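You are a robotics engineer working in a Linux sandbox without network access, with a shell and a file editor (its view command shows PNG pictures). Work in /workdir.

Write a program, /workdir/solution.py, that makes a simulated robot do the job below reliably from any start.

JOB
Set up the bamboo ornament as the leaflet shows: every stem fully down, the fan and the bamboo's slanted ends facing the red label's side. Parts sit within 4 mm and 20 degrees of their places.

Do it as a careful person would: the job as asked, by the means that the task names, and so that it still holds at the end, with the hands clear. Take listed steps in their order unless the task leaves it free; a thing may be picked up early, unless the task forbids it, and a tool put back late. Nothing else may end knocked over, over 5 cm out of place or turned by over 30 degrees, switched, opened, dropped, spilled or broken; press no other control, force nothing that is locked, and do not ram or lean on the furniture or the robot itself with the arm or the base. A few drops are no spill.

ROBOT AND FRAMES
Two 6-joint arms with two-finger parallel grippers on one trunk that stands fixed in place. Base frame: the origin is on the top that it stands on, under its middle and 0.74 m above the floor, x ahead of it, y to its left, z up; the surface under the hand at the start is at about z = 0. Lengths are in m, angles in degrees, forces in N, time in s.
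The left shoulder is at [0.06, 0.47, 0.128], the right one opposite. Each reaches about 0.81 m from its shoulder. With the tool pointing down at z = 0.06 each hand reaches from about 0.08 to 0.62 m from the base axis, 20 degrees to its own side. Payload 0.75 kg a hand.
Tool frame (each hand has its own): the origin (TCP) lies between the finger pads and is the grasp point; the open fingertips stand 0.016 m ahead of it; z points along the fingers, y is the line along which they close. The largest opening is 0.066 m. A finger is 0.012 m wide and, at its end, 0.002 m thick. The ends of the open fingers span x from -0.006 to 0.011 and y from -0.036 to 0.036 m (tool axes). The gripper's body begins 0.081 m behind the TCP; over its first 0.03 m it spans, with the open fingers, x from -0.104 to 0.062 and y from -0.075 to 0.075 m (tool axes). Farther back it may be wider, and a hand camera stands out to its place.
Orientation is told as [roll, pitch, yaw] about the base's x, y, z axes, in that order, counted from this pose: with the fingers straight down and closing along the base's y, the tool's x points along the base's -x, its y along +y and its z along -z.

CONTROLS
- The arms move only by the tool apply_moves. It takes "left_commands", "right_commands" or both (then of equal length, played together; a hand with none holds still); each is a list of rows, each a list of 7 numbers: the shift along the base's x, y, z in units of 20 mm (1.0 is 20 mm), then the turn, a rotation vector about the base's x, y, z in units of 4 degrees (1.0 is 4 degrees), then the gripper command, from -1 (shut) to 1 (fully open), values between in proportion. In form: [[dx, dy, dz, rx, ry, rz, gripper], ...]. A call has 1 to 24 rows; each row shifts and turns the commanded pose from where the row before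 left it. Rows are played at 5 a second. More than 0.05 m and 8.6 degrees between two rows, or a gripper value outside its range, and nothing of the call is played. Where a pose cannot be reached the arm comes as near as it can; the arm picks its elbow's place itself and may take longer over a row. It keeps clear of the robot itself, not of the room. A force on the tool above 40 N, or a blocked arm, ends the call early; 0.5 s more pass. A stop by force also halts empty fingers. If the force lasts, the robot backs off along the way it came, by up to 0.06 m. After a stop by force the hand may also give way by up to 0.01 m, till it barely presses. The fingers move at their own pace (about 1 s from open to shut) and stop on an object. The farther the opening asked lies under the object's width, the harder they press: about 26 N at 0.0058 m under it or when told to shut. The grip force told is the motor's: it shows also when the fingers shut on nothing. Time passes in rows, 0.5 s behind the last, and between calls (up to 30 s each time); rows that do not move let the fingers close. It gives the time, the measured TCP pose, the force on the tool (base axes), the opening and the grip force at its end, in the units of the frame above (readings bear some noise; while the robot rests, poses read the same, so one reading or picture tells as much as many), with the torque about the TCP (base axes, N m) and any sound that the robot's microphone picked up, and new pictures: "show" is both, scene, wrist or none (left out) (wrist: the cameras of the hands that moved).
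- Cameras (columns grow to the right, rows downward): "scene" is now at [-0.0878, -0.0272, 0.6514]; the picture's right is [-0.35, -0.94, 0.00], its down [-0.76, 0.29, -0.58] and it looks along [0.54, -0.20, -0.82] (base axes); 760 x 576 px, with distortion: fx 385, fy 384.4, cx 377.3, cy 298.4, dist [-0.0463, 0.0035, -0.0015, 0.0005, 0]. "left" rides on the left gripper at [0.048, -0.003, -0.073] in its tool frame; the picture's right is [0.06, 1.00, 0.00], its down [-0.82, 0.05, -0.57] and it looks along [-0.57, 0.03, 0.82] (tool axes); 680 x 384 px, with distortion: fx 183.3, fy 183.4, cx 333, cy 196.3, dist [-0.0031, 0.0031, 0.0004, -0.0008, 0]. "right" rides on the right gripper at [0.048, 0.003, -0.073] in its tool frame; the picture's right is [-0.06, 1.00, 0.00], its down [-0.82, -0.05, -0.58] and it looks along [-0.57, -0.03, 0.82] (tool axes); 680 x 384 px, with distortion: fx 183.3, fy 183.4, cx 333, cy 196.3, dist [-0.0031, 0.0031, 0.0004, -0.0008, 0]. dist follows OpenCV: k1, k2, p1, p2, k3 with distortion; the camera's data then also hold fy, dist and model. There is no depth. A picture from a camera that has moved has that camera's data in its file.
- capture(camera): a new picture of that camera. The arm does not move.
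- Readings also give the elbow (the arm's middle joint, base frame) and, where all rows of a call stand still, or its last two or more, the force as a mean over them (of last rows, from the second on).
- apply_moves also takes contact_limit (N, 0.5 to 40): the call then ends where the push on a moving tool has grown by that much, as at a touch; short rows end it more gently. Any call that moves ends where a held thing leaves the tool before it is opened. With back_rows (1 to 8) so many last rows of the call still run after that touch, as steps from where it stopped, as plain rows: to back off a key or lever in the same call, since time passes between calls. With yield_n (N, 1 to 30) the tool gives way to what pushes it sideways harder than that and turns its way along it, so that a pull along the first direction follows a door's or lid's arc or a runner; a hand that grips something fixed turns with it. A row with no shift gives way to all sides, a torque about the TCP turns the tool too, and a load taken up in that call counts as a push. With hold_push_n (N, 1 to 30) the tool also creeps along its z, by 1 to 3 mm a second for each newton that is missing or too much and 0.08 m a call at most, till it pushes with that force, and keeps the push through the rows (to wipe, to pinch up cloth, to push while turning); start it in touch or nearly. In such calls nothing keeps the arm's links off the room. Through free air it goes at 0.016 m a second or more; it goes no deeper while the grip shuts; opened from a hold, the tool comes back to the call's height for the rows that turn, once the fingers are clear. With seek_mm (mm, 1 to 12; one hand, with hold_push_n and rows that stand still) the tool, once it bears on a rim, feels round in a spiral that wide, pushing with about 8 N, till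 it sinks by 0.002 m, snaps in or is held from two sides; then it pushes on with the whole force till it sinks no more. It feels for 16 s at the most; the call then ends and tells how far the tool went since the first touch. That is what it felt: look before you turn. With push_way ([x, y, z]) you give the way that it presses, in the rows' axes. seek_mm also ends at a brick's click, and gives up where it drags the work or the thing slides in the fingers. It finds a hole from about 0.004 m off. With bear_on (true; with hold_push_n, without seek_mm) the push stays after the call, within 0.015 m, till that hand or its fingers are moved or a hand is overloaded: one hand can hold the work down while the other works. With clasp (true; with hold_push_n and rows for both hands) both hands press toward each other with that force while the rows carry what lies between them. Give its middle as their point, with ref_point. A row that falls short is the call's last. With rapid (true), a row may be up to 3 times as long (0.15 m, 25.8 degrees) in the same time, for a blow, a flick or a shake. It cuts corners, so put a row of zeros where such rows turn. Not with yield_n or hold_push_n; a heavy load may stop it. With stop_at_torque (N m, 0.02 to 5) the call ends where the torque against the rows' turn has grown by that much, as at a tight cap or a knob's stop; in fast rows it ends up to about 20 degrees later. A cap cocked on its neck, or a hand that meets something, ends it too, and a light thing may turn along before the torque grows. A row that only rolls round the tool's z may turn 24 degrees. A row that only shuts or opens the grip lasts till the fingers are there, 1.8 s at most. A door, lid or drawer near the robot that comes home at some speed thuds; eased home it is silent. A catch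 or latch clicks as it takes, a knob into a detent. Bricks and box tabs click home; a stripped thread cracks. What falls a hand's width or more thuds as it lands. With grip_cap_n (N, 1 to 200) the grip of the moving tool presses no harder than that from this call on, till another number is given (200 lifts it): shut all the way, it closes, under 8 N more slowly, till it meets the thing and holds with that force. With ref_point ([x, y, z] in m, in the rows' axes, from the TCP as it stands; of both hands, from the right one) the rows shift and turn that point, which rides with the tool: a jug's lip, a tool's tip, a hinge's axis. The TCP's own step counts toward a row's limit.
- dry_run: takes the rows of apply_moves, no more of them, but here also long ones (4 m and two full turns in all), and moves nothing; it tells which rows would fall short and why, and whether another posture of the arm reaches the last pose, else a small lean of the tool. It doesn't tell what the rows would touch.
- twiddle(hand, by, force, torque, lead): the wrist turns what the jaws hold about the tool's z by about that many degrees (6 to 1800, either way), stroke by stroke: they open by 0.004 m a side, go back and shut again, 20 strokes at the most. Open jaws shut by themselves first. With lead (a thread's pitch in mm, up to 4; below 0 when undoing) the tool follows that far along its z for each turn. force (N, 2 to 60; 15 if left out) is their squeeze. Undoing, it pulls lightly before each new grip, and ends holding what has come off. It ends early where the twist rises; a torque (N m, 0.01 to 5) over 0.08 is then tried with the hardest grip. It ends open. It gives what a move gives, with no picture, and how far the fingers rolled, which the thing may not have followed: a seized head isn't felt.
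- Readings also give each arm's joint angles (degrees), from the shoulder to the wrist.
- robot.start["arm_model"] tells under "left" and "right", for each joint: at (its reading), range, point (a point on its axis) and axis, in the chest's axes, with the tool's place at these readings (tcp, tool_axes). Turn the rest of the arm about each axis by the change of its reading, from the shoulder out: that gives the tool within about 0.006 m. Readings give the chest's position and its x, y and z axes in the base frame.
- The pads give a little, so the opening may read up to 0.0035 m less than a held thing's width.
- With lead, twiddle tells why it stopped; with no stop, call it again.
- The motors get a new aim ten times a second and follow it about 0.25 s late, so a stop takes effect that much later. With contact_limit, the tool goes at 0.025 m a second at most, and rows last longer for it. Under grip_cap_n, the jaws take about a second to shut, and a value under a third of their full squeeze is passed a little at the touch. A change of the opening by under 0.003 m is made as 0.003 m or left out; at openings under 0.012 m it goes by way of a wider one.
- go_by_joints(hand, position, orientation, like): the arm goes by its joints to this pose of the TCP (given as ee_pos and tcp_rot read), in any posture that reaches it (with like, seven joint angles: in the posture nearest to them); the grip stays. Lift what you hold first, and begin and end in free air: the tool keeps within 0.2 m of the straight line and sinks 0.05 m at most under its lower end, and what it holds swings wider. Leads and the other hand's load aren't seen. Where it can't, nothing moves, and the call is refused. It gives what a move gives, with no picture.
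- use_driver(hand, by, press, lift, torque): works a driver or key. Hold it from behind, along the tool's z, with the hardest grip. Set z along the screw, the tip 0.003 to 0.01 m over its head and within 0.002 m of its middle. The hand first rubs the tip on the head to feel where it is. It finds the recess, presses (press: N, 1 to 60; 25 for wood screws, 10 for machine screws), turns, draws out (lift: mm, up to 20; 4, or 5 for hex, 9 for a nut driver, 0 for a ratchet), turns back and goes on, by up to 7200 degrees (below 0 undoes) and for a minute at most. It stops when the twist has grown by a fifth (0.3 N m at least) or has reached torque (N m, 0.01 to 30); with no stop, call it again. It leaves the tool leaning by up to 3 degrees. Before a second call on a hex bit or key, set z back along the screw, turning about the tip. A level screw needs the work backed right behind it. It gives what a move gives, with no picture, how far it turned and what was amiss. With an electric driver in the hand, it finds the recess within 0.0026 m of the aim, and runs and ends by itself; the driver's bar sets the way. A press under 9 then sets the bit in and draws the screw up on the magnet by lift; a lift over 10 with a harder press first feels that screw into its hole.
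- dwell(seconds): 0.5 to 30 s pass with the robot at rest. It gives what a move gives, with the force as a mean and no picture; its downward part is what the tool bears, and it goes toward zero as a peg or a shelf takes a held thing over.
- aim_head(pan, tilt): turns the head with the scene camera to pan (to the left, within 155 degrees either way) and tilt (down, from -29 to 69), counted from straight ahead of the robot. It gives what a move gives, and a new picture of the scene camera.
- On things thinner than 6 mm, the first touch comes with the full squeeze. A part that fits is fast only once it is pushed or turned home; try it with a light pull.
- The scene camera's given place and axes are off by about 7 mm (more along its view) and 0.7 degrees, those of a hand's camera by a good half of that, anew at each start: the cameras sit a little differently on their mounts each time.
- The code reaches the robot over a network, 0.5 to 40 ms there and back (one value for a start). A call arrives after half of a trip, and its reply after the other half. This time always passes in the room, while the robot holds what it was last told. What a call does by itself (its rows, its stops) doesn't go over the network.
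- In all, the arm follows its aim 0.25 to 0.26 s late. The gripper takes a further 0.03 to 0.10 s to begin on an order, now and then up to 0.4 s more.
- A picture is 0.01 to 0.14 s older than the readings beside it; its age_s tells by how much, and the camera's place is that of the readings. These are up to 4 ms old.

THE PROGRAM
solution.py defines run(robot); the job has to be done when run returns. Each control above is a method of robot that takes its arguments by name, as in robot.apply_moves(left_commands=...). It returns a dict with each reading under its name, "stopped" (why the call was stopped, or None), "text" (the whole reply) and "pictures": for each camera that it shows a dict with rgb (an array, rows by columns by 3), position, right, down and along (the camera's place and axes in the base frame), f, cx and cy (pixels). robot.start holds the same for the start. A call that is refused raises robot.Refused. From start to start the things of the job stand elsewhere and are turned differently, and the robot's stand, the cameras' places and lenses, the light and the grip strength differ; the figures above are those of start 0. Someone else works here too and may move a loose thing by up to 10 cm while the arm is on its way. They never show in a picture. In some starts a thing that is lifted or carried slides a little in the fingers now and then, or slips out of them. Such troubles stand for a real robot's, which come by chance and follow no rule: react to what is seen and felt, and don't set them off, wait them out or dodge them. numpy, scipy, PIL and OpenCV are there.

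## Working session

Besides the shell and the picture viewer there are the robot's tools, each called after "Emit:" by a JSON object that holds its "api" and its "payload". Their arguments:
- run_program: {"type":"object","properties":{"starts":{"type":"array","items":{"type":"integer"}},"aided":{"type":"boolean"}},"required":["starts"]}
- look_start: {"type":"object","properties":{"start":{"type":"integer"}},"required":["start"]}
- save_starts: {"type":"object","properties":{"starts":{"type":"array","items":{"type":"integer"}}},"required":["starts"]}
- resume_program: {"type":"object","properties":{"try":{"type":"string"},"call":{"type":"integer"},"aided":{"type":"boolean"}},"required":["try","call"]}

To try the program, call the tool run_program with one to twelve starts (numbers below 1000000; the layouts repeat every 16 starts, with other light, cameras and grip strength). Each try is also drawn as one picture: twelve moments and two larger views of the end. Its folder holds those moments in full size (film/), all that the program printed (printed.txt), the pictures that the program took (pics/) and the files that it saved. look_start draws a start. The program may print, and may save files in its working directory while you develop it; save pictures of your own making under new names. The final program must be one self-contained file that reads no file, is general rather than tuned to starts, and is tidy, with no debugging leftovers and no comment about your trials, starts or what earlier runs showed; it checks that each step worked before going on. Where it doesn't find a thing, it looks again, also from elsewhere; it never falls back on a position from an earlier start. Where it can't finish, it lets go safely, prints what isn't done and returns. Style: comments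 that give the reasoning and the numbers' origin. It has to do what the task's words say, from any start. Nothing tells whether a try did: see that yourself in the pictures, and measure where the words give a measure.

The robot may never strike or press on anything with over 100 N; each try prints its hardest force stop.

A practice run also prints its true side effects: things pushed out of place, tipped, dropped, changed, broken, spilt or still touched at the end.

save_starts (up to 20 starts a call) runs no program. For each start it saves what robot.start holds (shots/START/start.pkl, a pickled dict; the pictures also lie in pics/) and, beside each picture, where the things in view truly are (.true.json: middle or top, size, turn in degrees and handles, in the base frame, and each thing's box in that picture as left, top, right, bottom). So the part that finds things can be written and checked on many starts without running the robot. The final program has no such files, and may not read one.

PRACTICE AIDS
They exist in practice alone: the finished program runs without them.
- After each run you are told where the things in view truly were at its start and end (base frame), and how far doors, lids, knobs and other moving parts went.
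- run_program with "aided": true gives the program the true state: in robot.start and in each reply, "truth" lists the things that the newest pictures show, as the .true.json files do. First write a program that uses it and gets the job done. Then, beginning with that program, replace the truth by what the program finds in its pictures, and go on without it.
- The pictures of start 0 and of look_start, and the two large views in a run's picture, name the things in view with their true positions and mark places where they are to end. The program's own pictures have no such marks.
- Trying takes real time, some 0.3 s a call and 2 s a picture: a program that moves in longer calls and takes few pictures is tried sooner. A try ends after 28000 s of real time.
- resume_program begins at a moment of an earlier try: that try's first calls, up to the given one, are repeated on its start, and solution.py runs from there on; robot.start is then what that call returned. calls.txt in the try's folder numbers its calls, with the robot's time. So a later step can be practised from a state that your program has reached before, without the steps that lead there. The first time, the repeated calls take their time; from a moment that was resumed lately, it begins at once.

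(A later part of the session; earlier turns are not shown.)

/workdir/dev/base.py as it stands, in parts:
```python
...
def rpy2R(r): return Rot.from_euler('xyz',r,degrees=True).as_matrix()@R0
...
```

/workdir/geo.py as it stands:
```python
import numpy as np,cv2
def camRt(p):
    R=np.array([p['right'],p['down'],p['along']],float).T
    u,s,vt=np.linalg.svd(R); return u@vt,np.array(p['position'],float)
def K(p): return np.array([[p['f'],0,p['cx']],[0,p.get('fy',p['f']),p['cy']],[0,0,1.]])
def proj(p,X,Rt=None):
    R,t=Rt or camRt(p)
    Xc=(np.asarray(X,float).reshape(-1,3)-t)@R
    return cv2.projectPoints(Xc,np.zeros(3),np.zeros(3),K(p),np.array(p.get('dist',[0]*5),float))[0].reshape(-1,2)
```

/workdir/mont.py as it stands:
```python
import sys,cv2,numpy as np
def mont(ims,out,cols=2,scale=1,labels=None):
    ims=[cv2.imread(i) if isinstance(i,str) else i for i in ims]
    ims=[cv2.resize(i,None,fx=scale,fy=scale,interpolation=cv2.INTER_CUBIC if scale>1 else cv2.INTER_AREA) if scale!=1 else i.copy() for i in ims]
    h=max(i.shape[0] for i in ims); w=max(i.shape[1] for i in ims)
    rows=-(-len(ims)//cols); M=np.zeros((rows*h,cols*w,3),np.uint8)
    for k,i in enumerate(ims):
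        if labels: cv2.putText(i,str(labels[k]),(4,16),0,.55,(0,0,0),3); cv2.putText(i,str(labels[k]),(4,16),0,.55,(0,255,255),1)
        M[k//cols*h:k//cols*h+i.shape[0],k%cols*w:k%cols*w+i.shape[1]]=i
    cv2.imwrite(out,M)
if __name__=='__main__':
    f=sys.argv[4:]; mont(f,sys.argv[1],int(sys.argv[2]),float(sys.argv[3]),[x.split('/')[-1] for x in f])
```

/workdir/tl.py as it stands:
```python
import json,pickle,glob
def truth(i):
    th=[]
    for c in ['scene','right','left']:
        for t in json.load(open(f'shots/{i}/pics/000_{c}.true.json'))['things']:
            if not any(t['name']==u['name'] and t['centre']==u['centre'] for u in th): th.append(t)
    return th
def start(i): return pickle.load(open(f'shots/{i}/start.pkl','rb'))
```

View /workdir/v/a.png

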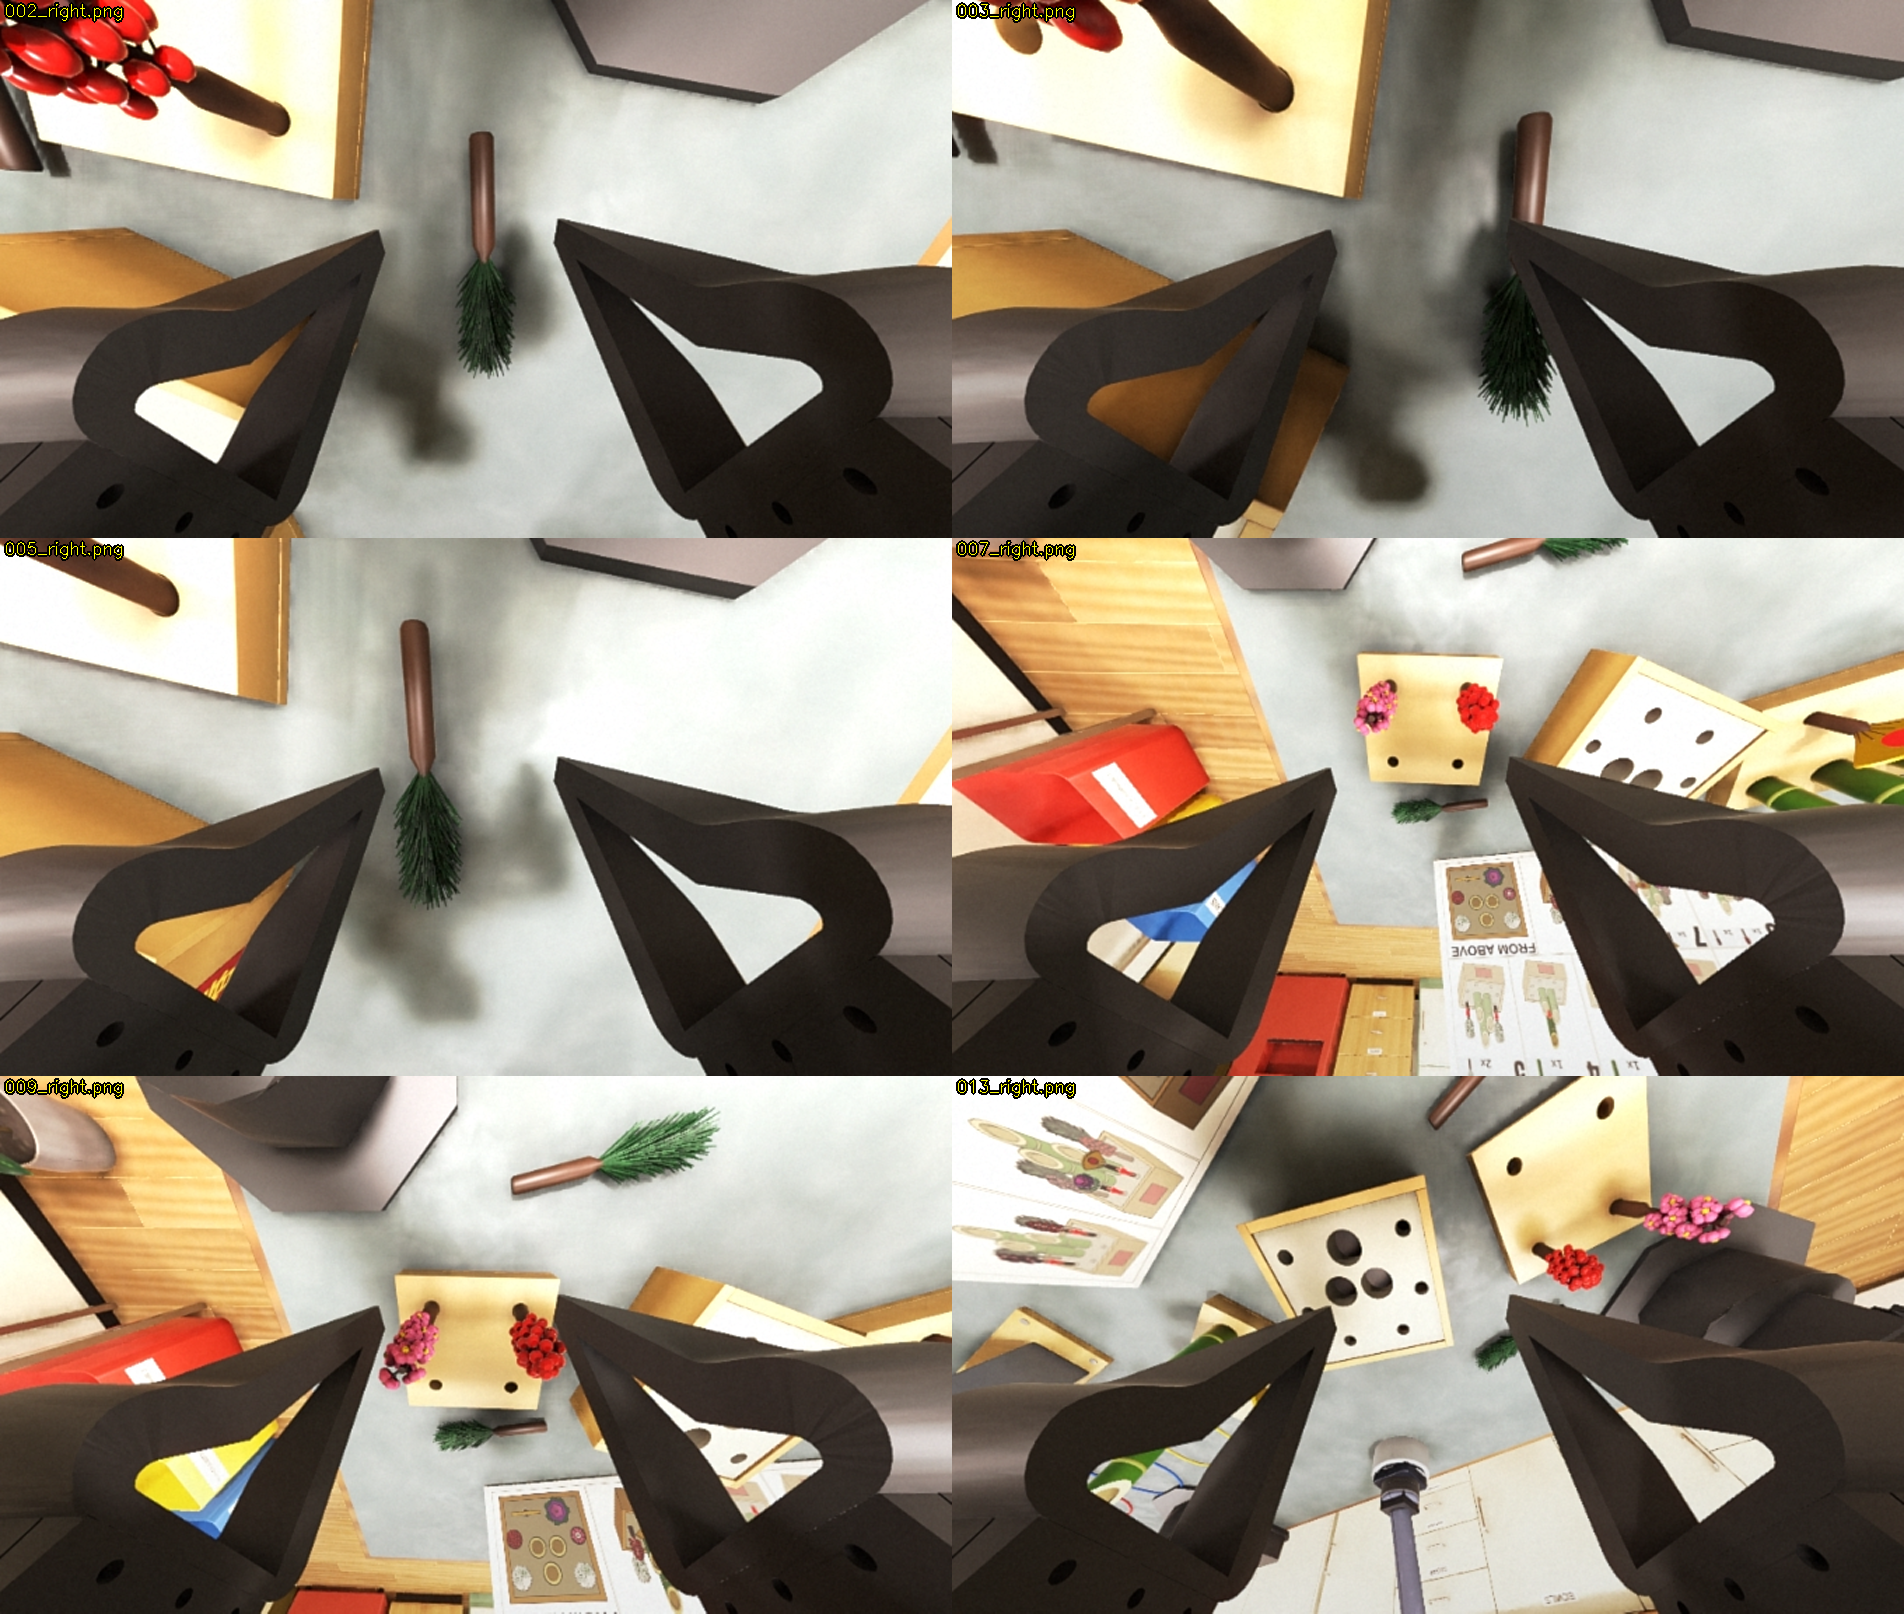

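View /workdir/v/b.png

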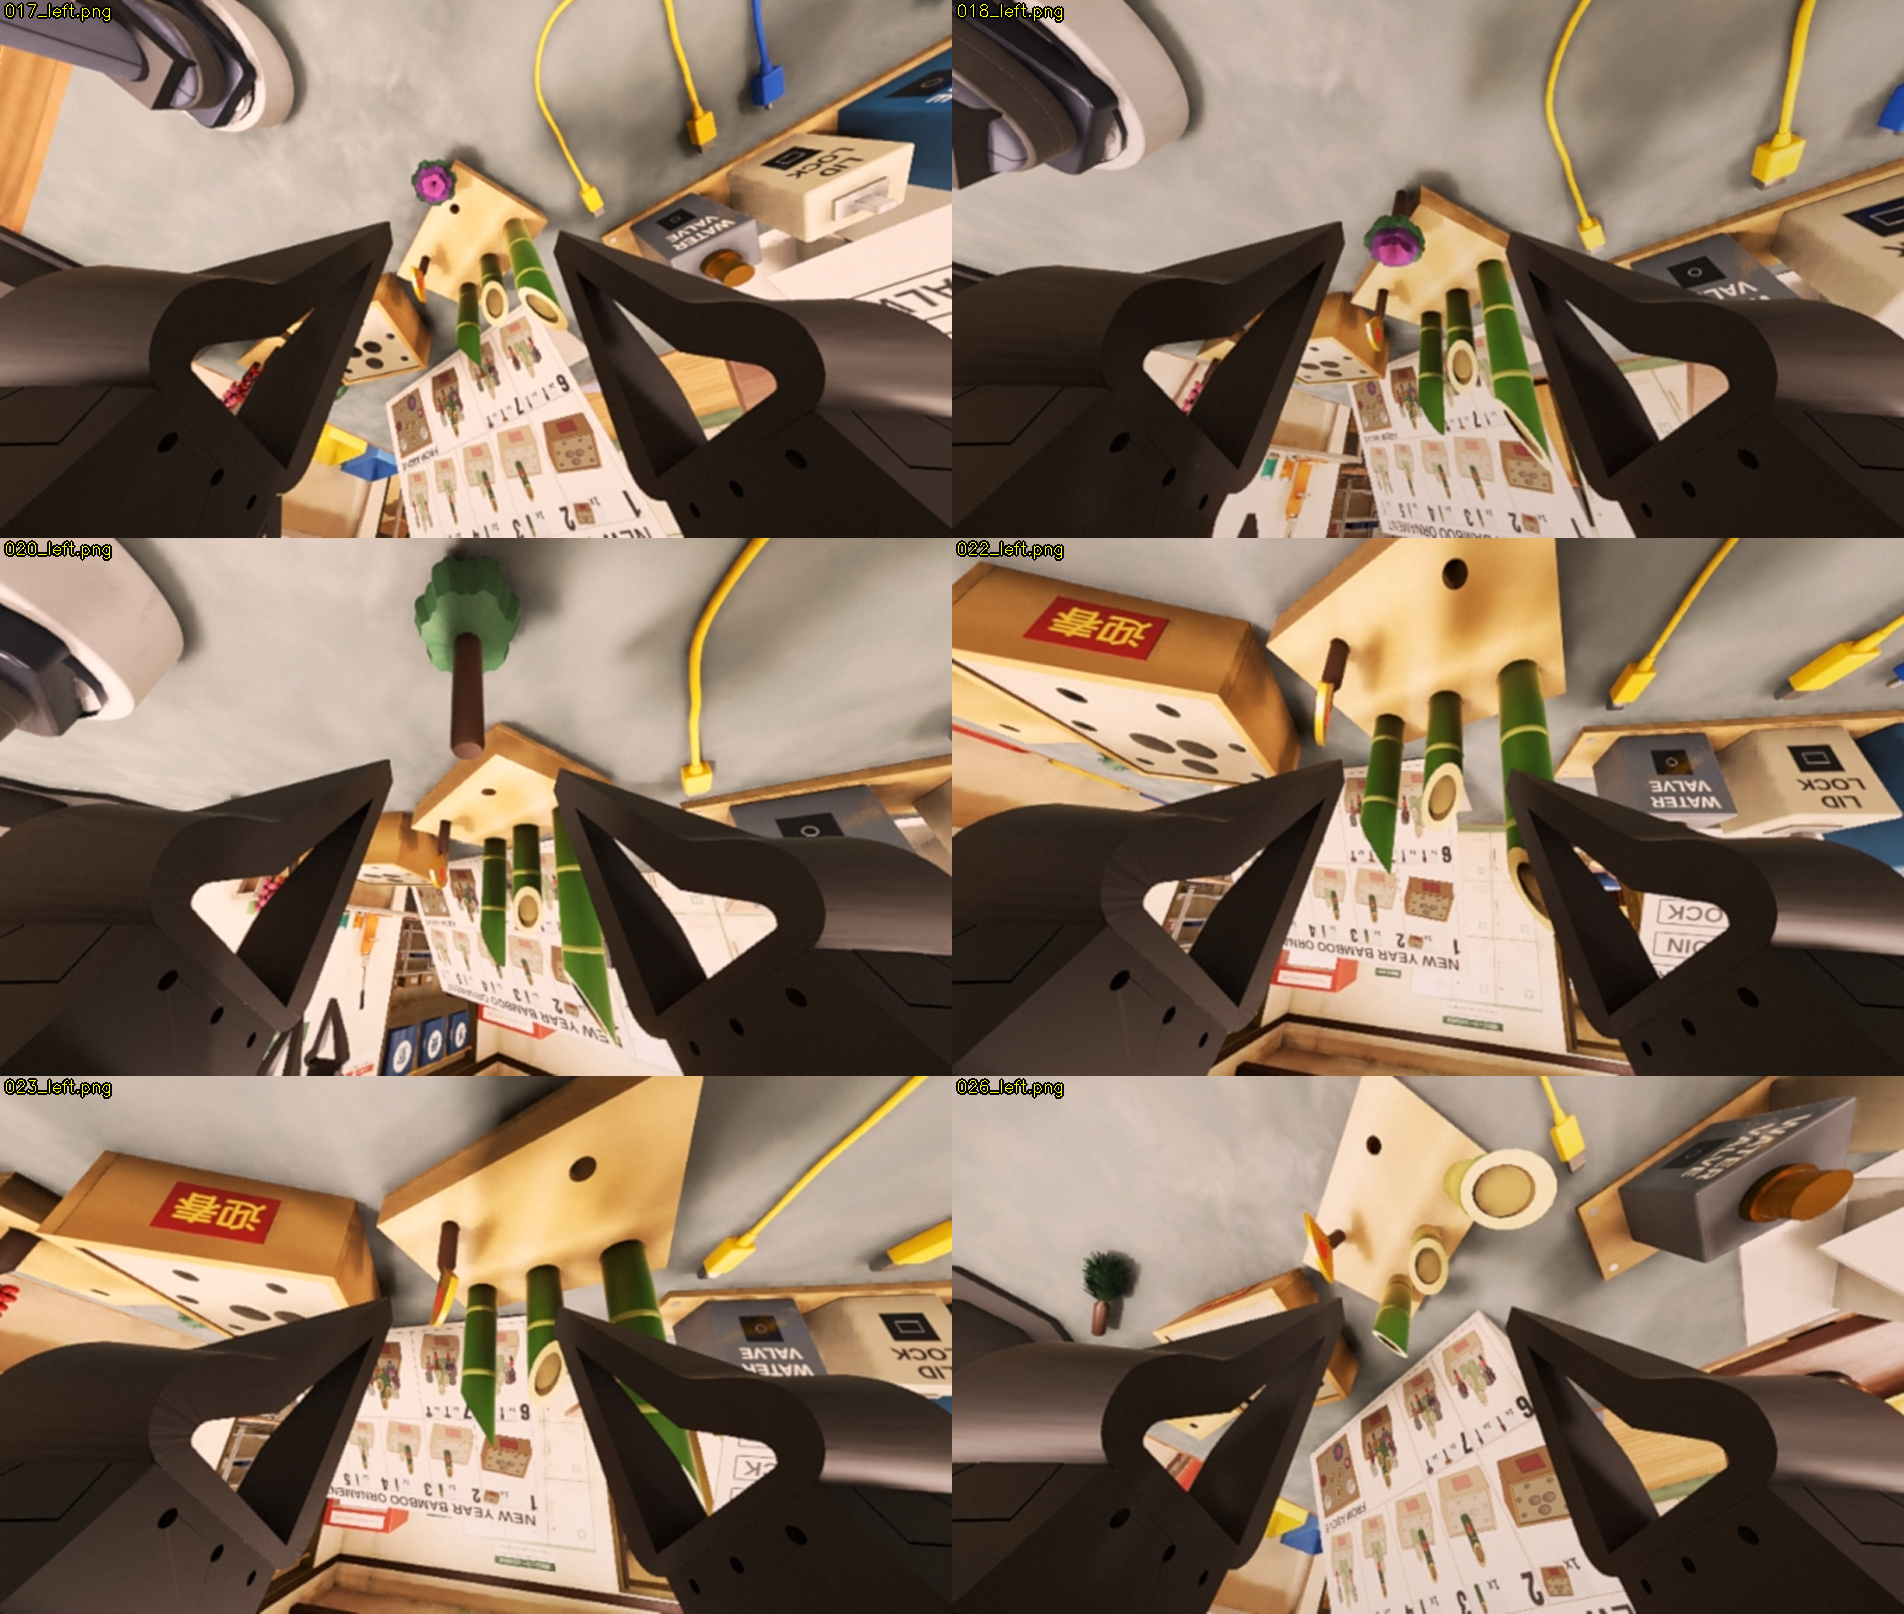

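```bash
cd /workdir; python3 -c "
import pickle
st,L=pickle.load(open('runs/005_start0/log.pkl','rb'))
for tag,s,cp,cR,d in L:
    for t in d.get('truth',[]):
        if 'kale' in t['name']: print(tag,d['time'],d['left_ee_pos'],t)
print(L[16][4]['text'][-600:])
" | cut -c1-260 | head -14; P=runs/005_start0/pics; python3 -c "
from mont import *
mont([cv2.imread(f'$P/0{i}_left.png')[:,100:580] for i in [31,33,35,39]],'v/a.png',2,1.6)
mont([cv2.imread(f'$P/0{i}_scene.png')[20:300,180:560] for i in [31,33,35,39]],'v/b.png',2,2)"
```

```text
 2.4 [0.3962, 0.4694, 0.2849] {'name': 'purple kale rosette', 'centre': [0.19, 0.094, 0.038], 'size': [0.042, 0.042, 0.076], 'yaw': -163.0, 'tilt': 0, 'foot_top_z': [0.0, 0.076]}
pine1 4.3 [0.3962, 0.4694, 0.2849] {'name': 'purple kale rosette', 'centre': [0.19, 0.094, 0.038], 'size': [0.042, 0.042, 0.076], 'yaw': -163.0, 'tilt': 0, 'foot_top_z': [0.0, 0.076]}
pine2 5.6 [0.3962, 0.4694, 0.2849] {'name': 'purple kale rosette', 'centre': [0.19, 0.094, 0.038], 'size': [0.042, 0.042, 0.076], 'yaw': -163.0, 'tilt': 0, 'foot_top_z': [0.0, 0.076]}
pine3 7.1 [0.3962, 0.4694, 0.2849] {'name': 'purple kale rosette', 'centre': [0.19, 0.094, 0.038], 'size': [0.042, 0.042, 0.076], 'yaw': -163.0, 'tilt': 0, 'foot_top_z': [0.0, 0.076]}
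 8.8 [0.3962, 0.4694, 0.2849] {'name': 'purple kale rosette', 'centre': [0.19, 0.094, 0.038], 'size': [0.042, 0.042, 0.076], 'yaw': -163.0, 'tilt': 0, 'foot_top_z': [0.0, 0.076]}
sprigs top 11.6 [0.3962, 0.4694, 0.2849] {'name': 'purple kale rosette', 'centre': [0.19, 0.094, 0.038], 'size': [0.042, 0.042, 0.076], 'yaw': -163.0, 'tilt': 0, 'foot_top_z': [0.0, 0.076]}
sprigs top 13.1 [0.3962, 0.4694, 0.2849] {'name': 'purple kale rosette', 'centre': [0.19, 0.094, 0.038], 'size': [0.042, 0.042, 0.076], 'yaw': -163.0, 'tilt': 0, 'foot_top_z': [0.0, 0.076]}
 14.2 [0.3962, 0.4694, 0.2849] {'name': 'purple kale rosette', 'centre': [0.19, 0.094, 0.038], 'size': [0.042, 0.042, 0.076], 'yaw': -163.0, 'tilt': 0, 'foot_top_z': [0.0, 0.076]}
 17.1 [0.3962, 0.4694, 0.2849] {'name': 'purple kale rosette', 'centre': [0.19, 0.094, 0.038], 'size': [0.042, 0.042, 0.076], 'yaw': -163.0, 'tilt': 0, 'foot_top_z': [0.0, 0.076]}
x 19.6 [0.3962, 0.4694, 0.2849] {'name': 'purple kale rosette', 'centre': [0.19, 0.094, 0.038], 'size': [0.042, 0.042, 0.076], 'yaw': -163.0, 'tilt': 0, 'foot_top_z': [0.0, 0.076]}
x 22.9 [0.3962, 0.4693, 0.2849] {'name': 'purple kale rosette', 'centre': [0.19, 0.094, 0.038], 'size': [0.042, 0.042, 0.076], 'yaw': -163.0, 'tilt': 0, 'foot_top_z': [0.0, 0.076]}
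 25.3 [0.2492, 0.2524, 0.2805] {'name': 'purple kale rosette', 'centre': [0.19, 0.094, 0.038], 'size': [0.042, 0.042, 0.076], 'yaw': -163.0, 'tilt': 0, 'foot_top_z': [0.0, 0.076]}
l1 27.2 [0.1991, 0.1343, 0.2397] {'name': 'purple kale rosette', 'centre': [0.19, 0.094, 0.038], 'size': [0.042, 0.042, 0.076], 'yaw': -163.0, 'tilt': 0, 'foot_top_z': [0.0, 0.076]}
l2 28.9 [0.1584, 0.1509, 0.14] {'name': 'purple kale rosette', 'centre': [0.19, 0.094, 0.038], 'size': [0.042, 0.042, 0.076], 'yaw': -163.0, 'tilt': 0, 'foot_top_z': [0.0, 0.076]}
```

View /workdir/v/a.png

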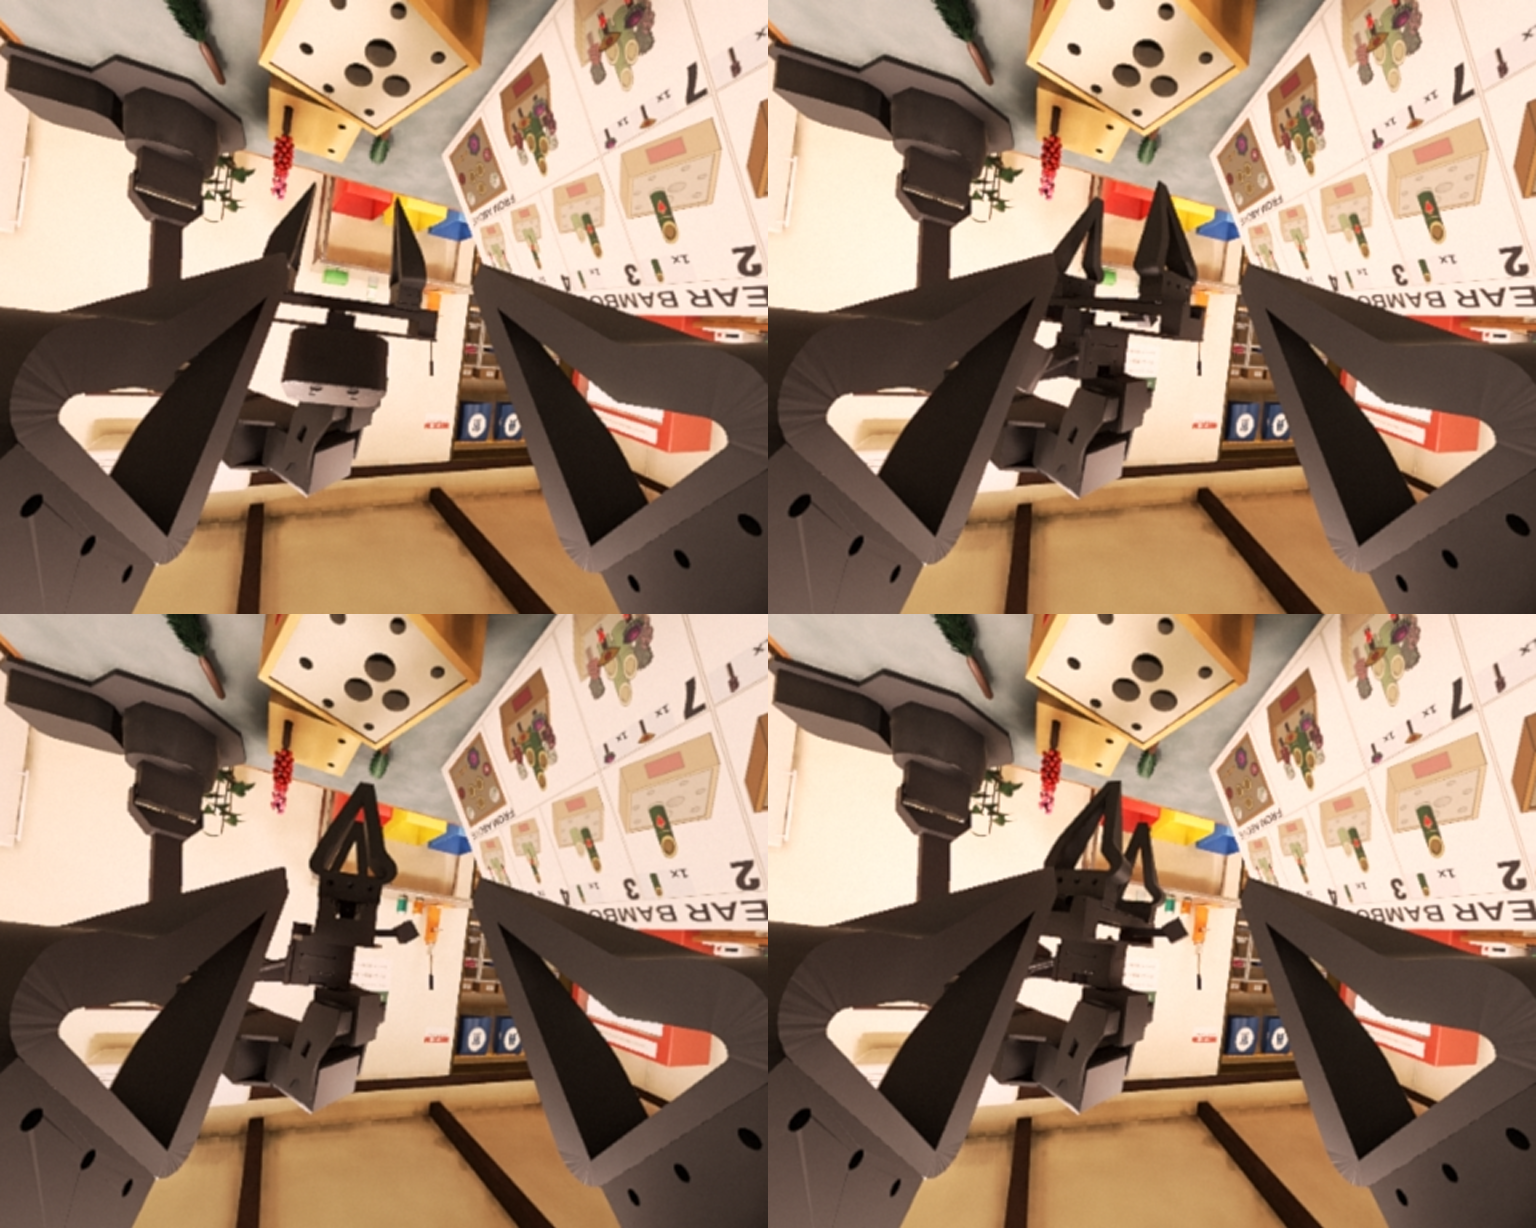

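View /workdir/v/b.png

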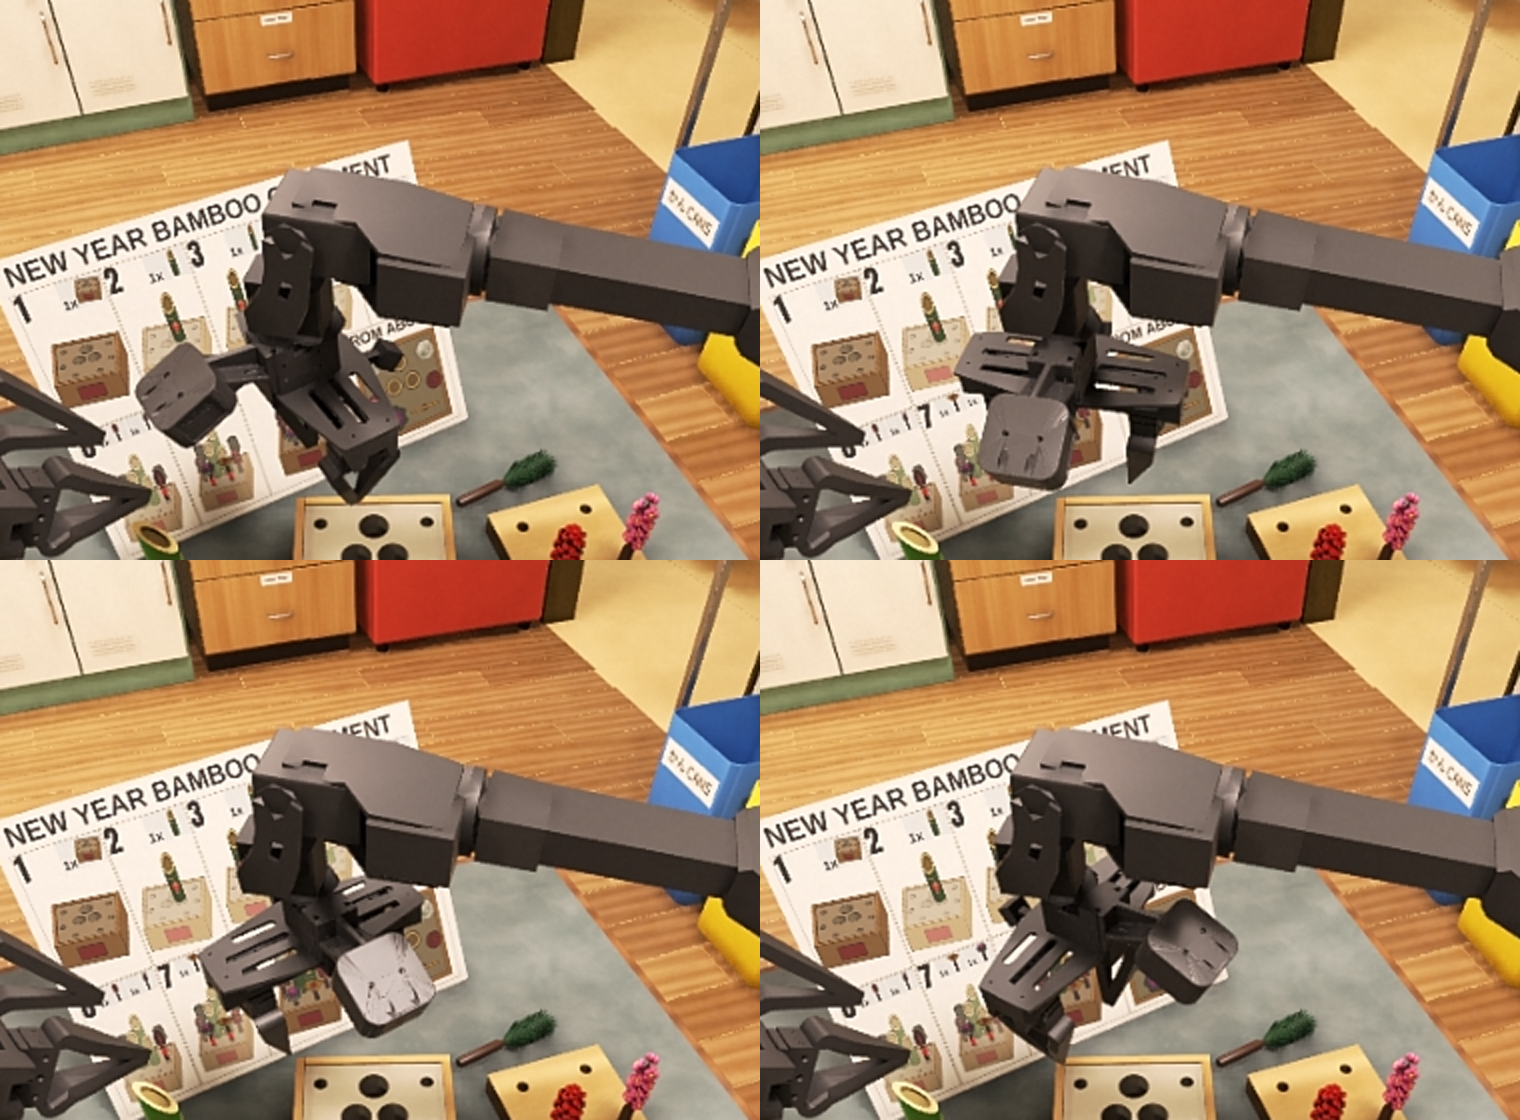

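```bash
cd /workdir; python3 -c "
import pickle
st,L=pickle.load(open('runs/005_start0/log.pkl','rb'))
for tag,s,cp,cR,d in L[13:18]:
    for t in d.get('truth',[]):
        if 'kale' in t['name']: print(tag,d['time'],d['left_ee_pos'],t['centre'],t['yaw'],t['tilt'],[k for k in d if 'sound' in k or 'hear' in k])
"; cat runs/005_start0/calls.txt | sed -n 16,24p | cut -c1-200
cat > vis0.py <<'E'
import numpy as np,cv2
from geo import *
from scipy.optimize import least_squares
from scipy.spatial.transform import Rotation as Rot
from scipy.ndimage import map_coordinates
HB=np.array([[17,-2],[-17,-2],[0,33],[-51,37],[51,37],[-55,-15],[55,-15],[-28,-53],[28,-53]])/1000.; HR=np.array([14.3]*3+[6.3]*6)/1000; ZT=.066
def rays(p,uv):
    n=cv2.undistortPoints(np.asarray(uv,float).reshape(-1,1,2),K(p),np.array(p['dist'])).reshape(-1,2)
    return np.c_[n,np.ones(len(n))]
def holes(p):
    g=p['rgb'].astype(np.float32).mean(2); Hh,W=g.shape
    bg=cv2.morphologyEx(g,cv2.MORPH_CLOSE,cv2.getStructuringElement(cv2.MORPH_RECT,(51,51)))
    m=((g<.62*bg)&(bg>110)).astype(np.uint8)
    out=[]
    for c in cv2.findContours(m,cv2.RETR_LIST,cv2.CHAIN_APPROX_NONE)[0]:
        if len(c)<8: continue
        (x,y),(a,b),an=cv2.fitEllipse(c)
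        ar=cv2.contourArea(c)
        if not(.85<ar/(np.pi*a*b/4+1e-9)<1.15) or a/b<.3 or b>90: continue
        if not m[int(np.clip(y,0,Hh-1)),int(np.clip(x,0,W-1))]: continue
        t=np.linspace(0,2*np.pi,32,endpoint=False); an=np.radians(an); Rm=np.array([[np.cos(an),-np.sin(an)],[np.sin(an),np.cos(an)]])
        P=np.c_[a/2*np.cos(t),b/2*np.sin(t)]@Rm.T+[x,y]; N=np.c_[np.cos(t)/a,np.sin(t)/b]@Rm.T; N/=np.linalg.norm(N,axis=1)[:,None]
        s=np.arange(-2,3.01,.25); Q=P[:,None]+N[:,None]*s[None,:,None]
        v=map_coordinates(g,[Q[...,1],Q[...,0]],order=1); d=np.maximum(np.diff(v,axis=1),0)**2
        e=(d*(s[1:]-.125)).sum(1)/(d.sum(1)+1e-9)
        out.append(P+N*e[:,None])
    return out
def campose(p,cb,yaw):
    Rb=Rot.from_euler('z',yaw,degrees=True).as_matrix(); cb=np.array([cb[0],cb[1],0]); R,t=camRt(p); L=[]
    for P in holes(p):
        r0=rays(p,P); r=r0@R.T; X=t+r*((ZT-t[2])/r[:,2])[:,None]; X=(X-cb)@Rb; c=X.mean(0)[:2]
        if np.abs(c).max()<.1: L.append((c,r0))
    if len(L)<4: return None
    C=np.array([l[0] for l in L]); best=None
    for c in C:
        for h in HB:
            if np.linalg.norm(c-h)>.04: continue
            D=np.linalg.norm((C-(c-h))[:,None]-HB,axis=2); sc=np.minimum(D.min(1),.012).sum()
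            if best is None or sc<best[0]: best=sc,D
    if best is None: return None
    D=best[1]; o=[(D[i].argmin(),L[i][1]) for i in range(len(L)) if D[i].min()<.012]
    if len(o)<4: return None
    def res(e):
        R2=Rot.from_rotvec(e[3:]).as_matrix()@R; t2=t+e[:3]; out=[]
        for k,r in o:
            r=r@R2.T; X=t2+r*((ZT-t2[2])/r[:,2])[:,None]; X=(X-cb)@Rb
            out.append((np.linalg.norm(X[:,:2]-HB[k],axis=1)-HR[k])*1000)
        return np.concatenate(out)
    s=least_squares(res,np.zeros(6),loss='soft_l1',f_scale=.3,x_scale=.01); e=s.x
    return Rot.from_rotvec(e[3:]).as_matrix()@R,t+e[:3],len(o),np.median(np.abs(s.fun))
E
cat > grip1.py <<'E'
import pickle,sys
from vis0 import *
from mont import mont
sys.path.insert(0,'dev'); from base import rpy2R
st,L=pickle.load(open('runs/005_start0/log.pkl','rb'))
D={t:d for t,s,a,b,d in L}
def box(x,y,z): return np.array([[a,b,c] for a in x for b in y for c in z])/1000.
def model(w):
    h=w/2*1000; B=[]
    for s in (1,-1):
        sl=lambda z,x0,x1,th:[[x,s*y,z] for x in (x0,x1) for y in (h,h+th)]
        B.append(np.array(sl(16,-2,7,2)+sl(-41,-22,27,18))/1000.)
        B.append(np.array(sl(-41,-22,27,18)+sl(-50,-22,27,20))/1000.)
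        B.append(np.array(sl(-50,-15,20,20)+sl(-82,-15,20,26))/1000.)
    B+=[box((-26,26),(-66,66),(-95,-80)),box((-20,24),(-20,20),(-135,-95)),box((36,62),(-10,12),(-86,-62)),box((-112,-60),(-22,22),(-137,-95))]
    return B
if __name__=='__main__':
  ims=[]
  for r in [0,-45,-90,-170]:
    dr=D[f'r{r}']; dg=D[f'g{r}']; pr=dr['pictures']['right']
    c=campose(pr,[.3,-.157],-109); Rg,tg=camRt(pr); dR=c[0]@Rg.T
    R=dR@rpy2R(dr['right_tcp_rot']); t=c[1]+dR@(np.array(dr['right_ee_pos'])-tg)
    for cam in ['left','scene']:
        p=dg['pictures'][cam]; cl=campose(p,[.3,-.157],-109); print(r,cam,c[2:],cl and cl[2:])
        Rt=cl[:2] if cl and cam=='left' else camRt(p)
        S=5 if cam=='left' else 4
        im=cv2.resize(((p['rgb'][...,::-1]/255.)**.6*255).astype(np.uint8),None,fx=S,fy=S,interpolation=cv2.INTER_CUBIC)
        for b in model(.066):
            uv=(proj(p,b@R.T+t,Rt)+.5)*S-.5; cv2.polylines(im,[cv2.convexHull(uv.astype(np.int32))],True,(0,255,0),1)
        u=((proj(p,t-R[:,2]*.07,Rt)[0])*S).astype(int); 
        if cam=='left': ims.append(im[max(0,u[1]-450):u[1]+450,u[0]-350:u[0]+350])
  mont(ims,'v/a.png',4,.7)
E
python3 grip1.py
```

```text
l2 28.9 [0.1584, 0.1509, 0.14] [0.19, 0.094, 0.038] -163.0 0 []
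l3 30.2 [0.1478, 0.1375, 0.0889] [0.13, 0.14, 0.039] 143.0 176 ['heard']
 31.4 [0.1556, 0.1544, 0.1542] [0.127, 0.139, 0.038] 143.0 180 []
l4 33.3 [0.2389, 0.0746, 0.1471] [0.127, 0.139, 0.038] 143.0 180 []
l5 34.6 [0.2209, 0.035, 0.1254] [0.127, 0.139, 0.038] 143.0 180 []
16 31.4 s apply_moves
17 33.3 s apply_moves
18 34.6 s apply_moves
19 36.1 s apply_moves
20 37.8 s apply_moves
21 39.1 s apply_moves
22 41.2 s apply_moves
23 43.3 s apply_moves
24 44.0 s apply_moves
0 left (8, np.float64(0.11750557368989198)) (9, np.float64(0.3141952725982263))
0 scene (8, np.float64(0.11750557368989198)) (9, np.float64(0.1689635039804501))
-45 left (9, np.float64(0.10123887514078841)) (9, np.float64(0.2961520194463847))
-45 scene (9, np.float64(0.10123887514078841)) (9, np.float64(0.17673100905188627))
-90 left (9, np.float64(0.13064801119187397)) (9, np.float64(0.2993010875399268))
-90 scene (9, np.float64(0.13064801119187397)) (9, np.float64(0.168988431065901))
-170 left (9, np.float64(0.13806423984166283)) (9, np.float64(0.30026380030506467))
-170 scene (9, np.float64(0.13806423984166283)) (9, np.float64(0.17286511415414005))
```

View /workdir/v/a.png

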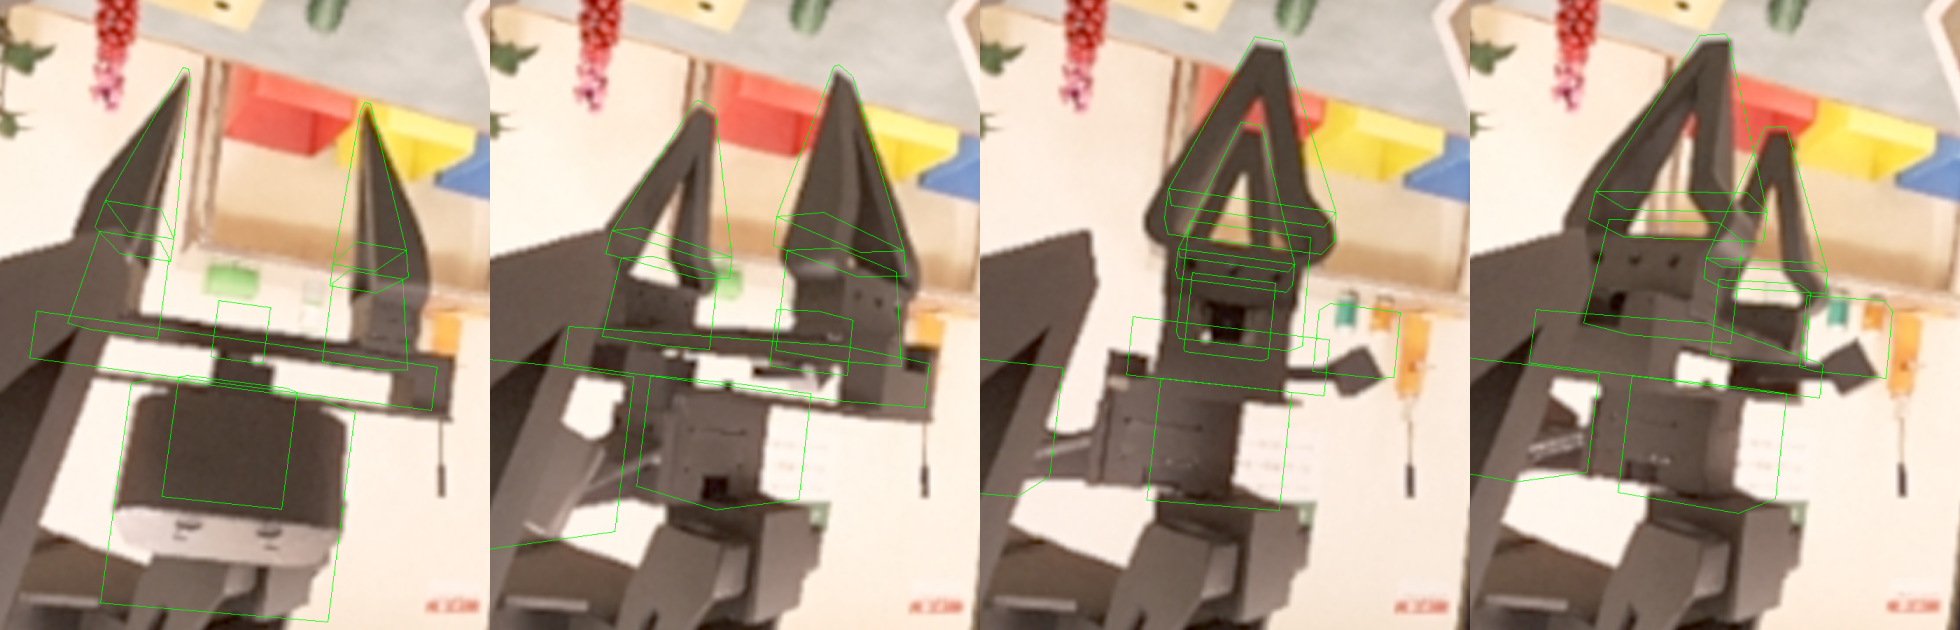

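```bash
cd /workdir; python3 -c "
import pickle
st,L=pickle.load(open('runs/005_start0/log.pkl','rb'))
print([d['heard'] for t,s,a,b,d in L if 'heard' in d])
"
cat > tip1.py <<'E'
from tl import *
from geo import *
from mont import mont
import sys; sys.path.insert(0,'dev'); from base import rpy2R,Rot
ims=[]
for i in [0,1,4,5,7,10,11,22]:
    d=start(i)
    for side in ['right','left']:
        p=d['pictures'][side]; R=rpy2R(d[side+'_tcp_rot']); t=np.array(d[side+'_ee_pos']); Rg,tg=camRt(p)
        print(i,side,(tg-t)@R*1000,Rot.from_matrix(R.T@Rg).as_rotvec(degrees=True))
        S=6; im=cv2.resize(((p['rgb'][...,::-1]/255.)**.6*255).astype(np.uint8),None,fx=S,fy=S,interpolation=cv2.INTER_CUBIC)
        for s in (1,-1):
            X=np.array([[7,33*s,16],[-2,33*s,16],[7,35*s,16],[15,33*s,-4]])/1000
            for u in (proj(p,X@R.T+t)+.5)*S-.5: cv2.circle(im,tuple(u.astype(int)),4,(0,255,0),-1)
        if len(ims)<10: ims.append(im[145*S:205*S,250*S:420*S])
mont(ims,'v/a.png',2,.85)
E
python3 tip1.py
```

```text
['thud']
0 right [ 47.24   2.11 -72.87] [-26.85 -28.5   90.29]
0 left [ 48.58  -1.39 -71.88] [-28.06 -26.34  83.69]
1 right [ 48.64   2.96 -72.75] [-26.85 -28.63  90.23]
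1 left [ 46.27  -3.11 -71.83] [-28.16 -26.5   83.63]
4 right [ 47.15   3.19 -72.89] [-26.97 -28.56  90.27]
4 left [ 48.89  -3.36 -72.28] [-28.15 -26.48  83.69]
5 right [ 47.02   2.82 -72.77] [-26.82 -28.51  90.26]
5 left [ 48.49  -3.   -71.88] [-27.93 -26.39  83.58]
7 right [ 47.21   3.82 -72.59] [-26.76 -28.49  90.25]
7 left [ 48.71  -4.4  -71.4 ] [-28.   -26.47  83.6 ]
10 right [ 47.12   2.51 -73.18] [-26.82 -28.64  90.23]
10 left [ 48.96  -1.76 -71.96] [-28.05 -26.49  83.65]
11 right [ 47.27   2.35 -72.9 ] [-26.89 -28.53  90.25]
11 left [ 48.19  -1.63 -72.19] [-28.11 -26.35  83.76]
22 right [ 47.77   3.67 -72.9 ] [-26.95 -28.49  90.23]
22 left [ 47.84  -4.28 -72.  ] [-28.17 -26.47  83.54]
```

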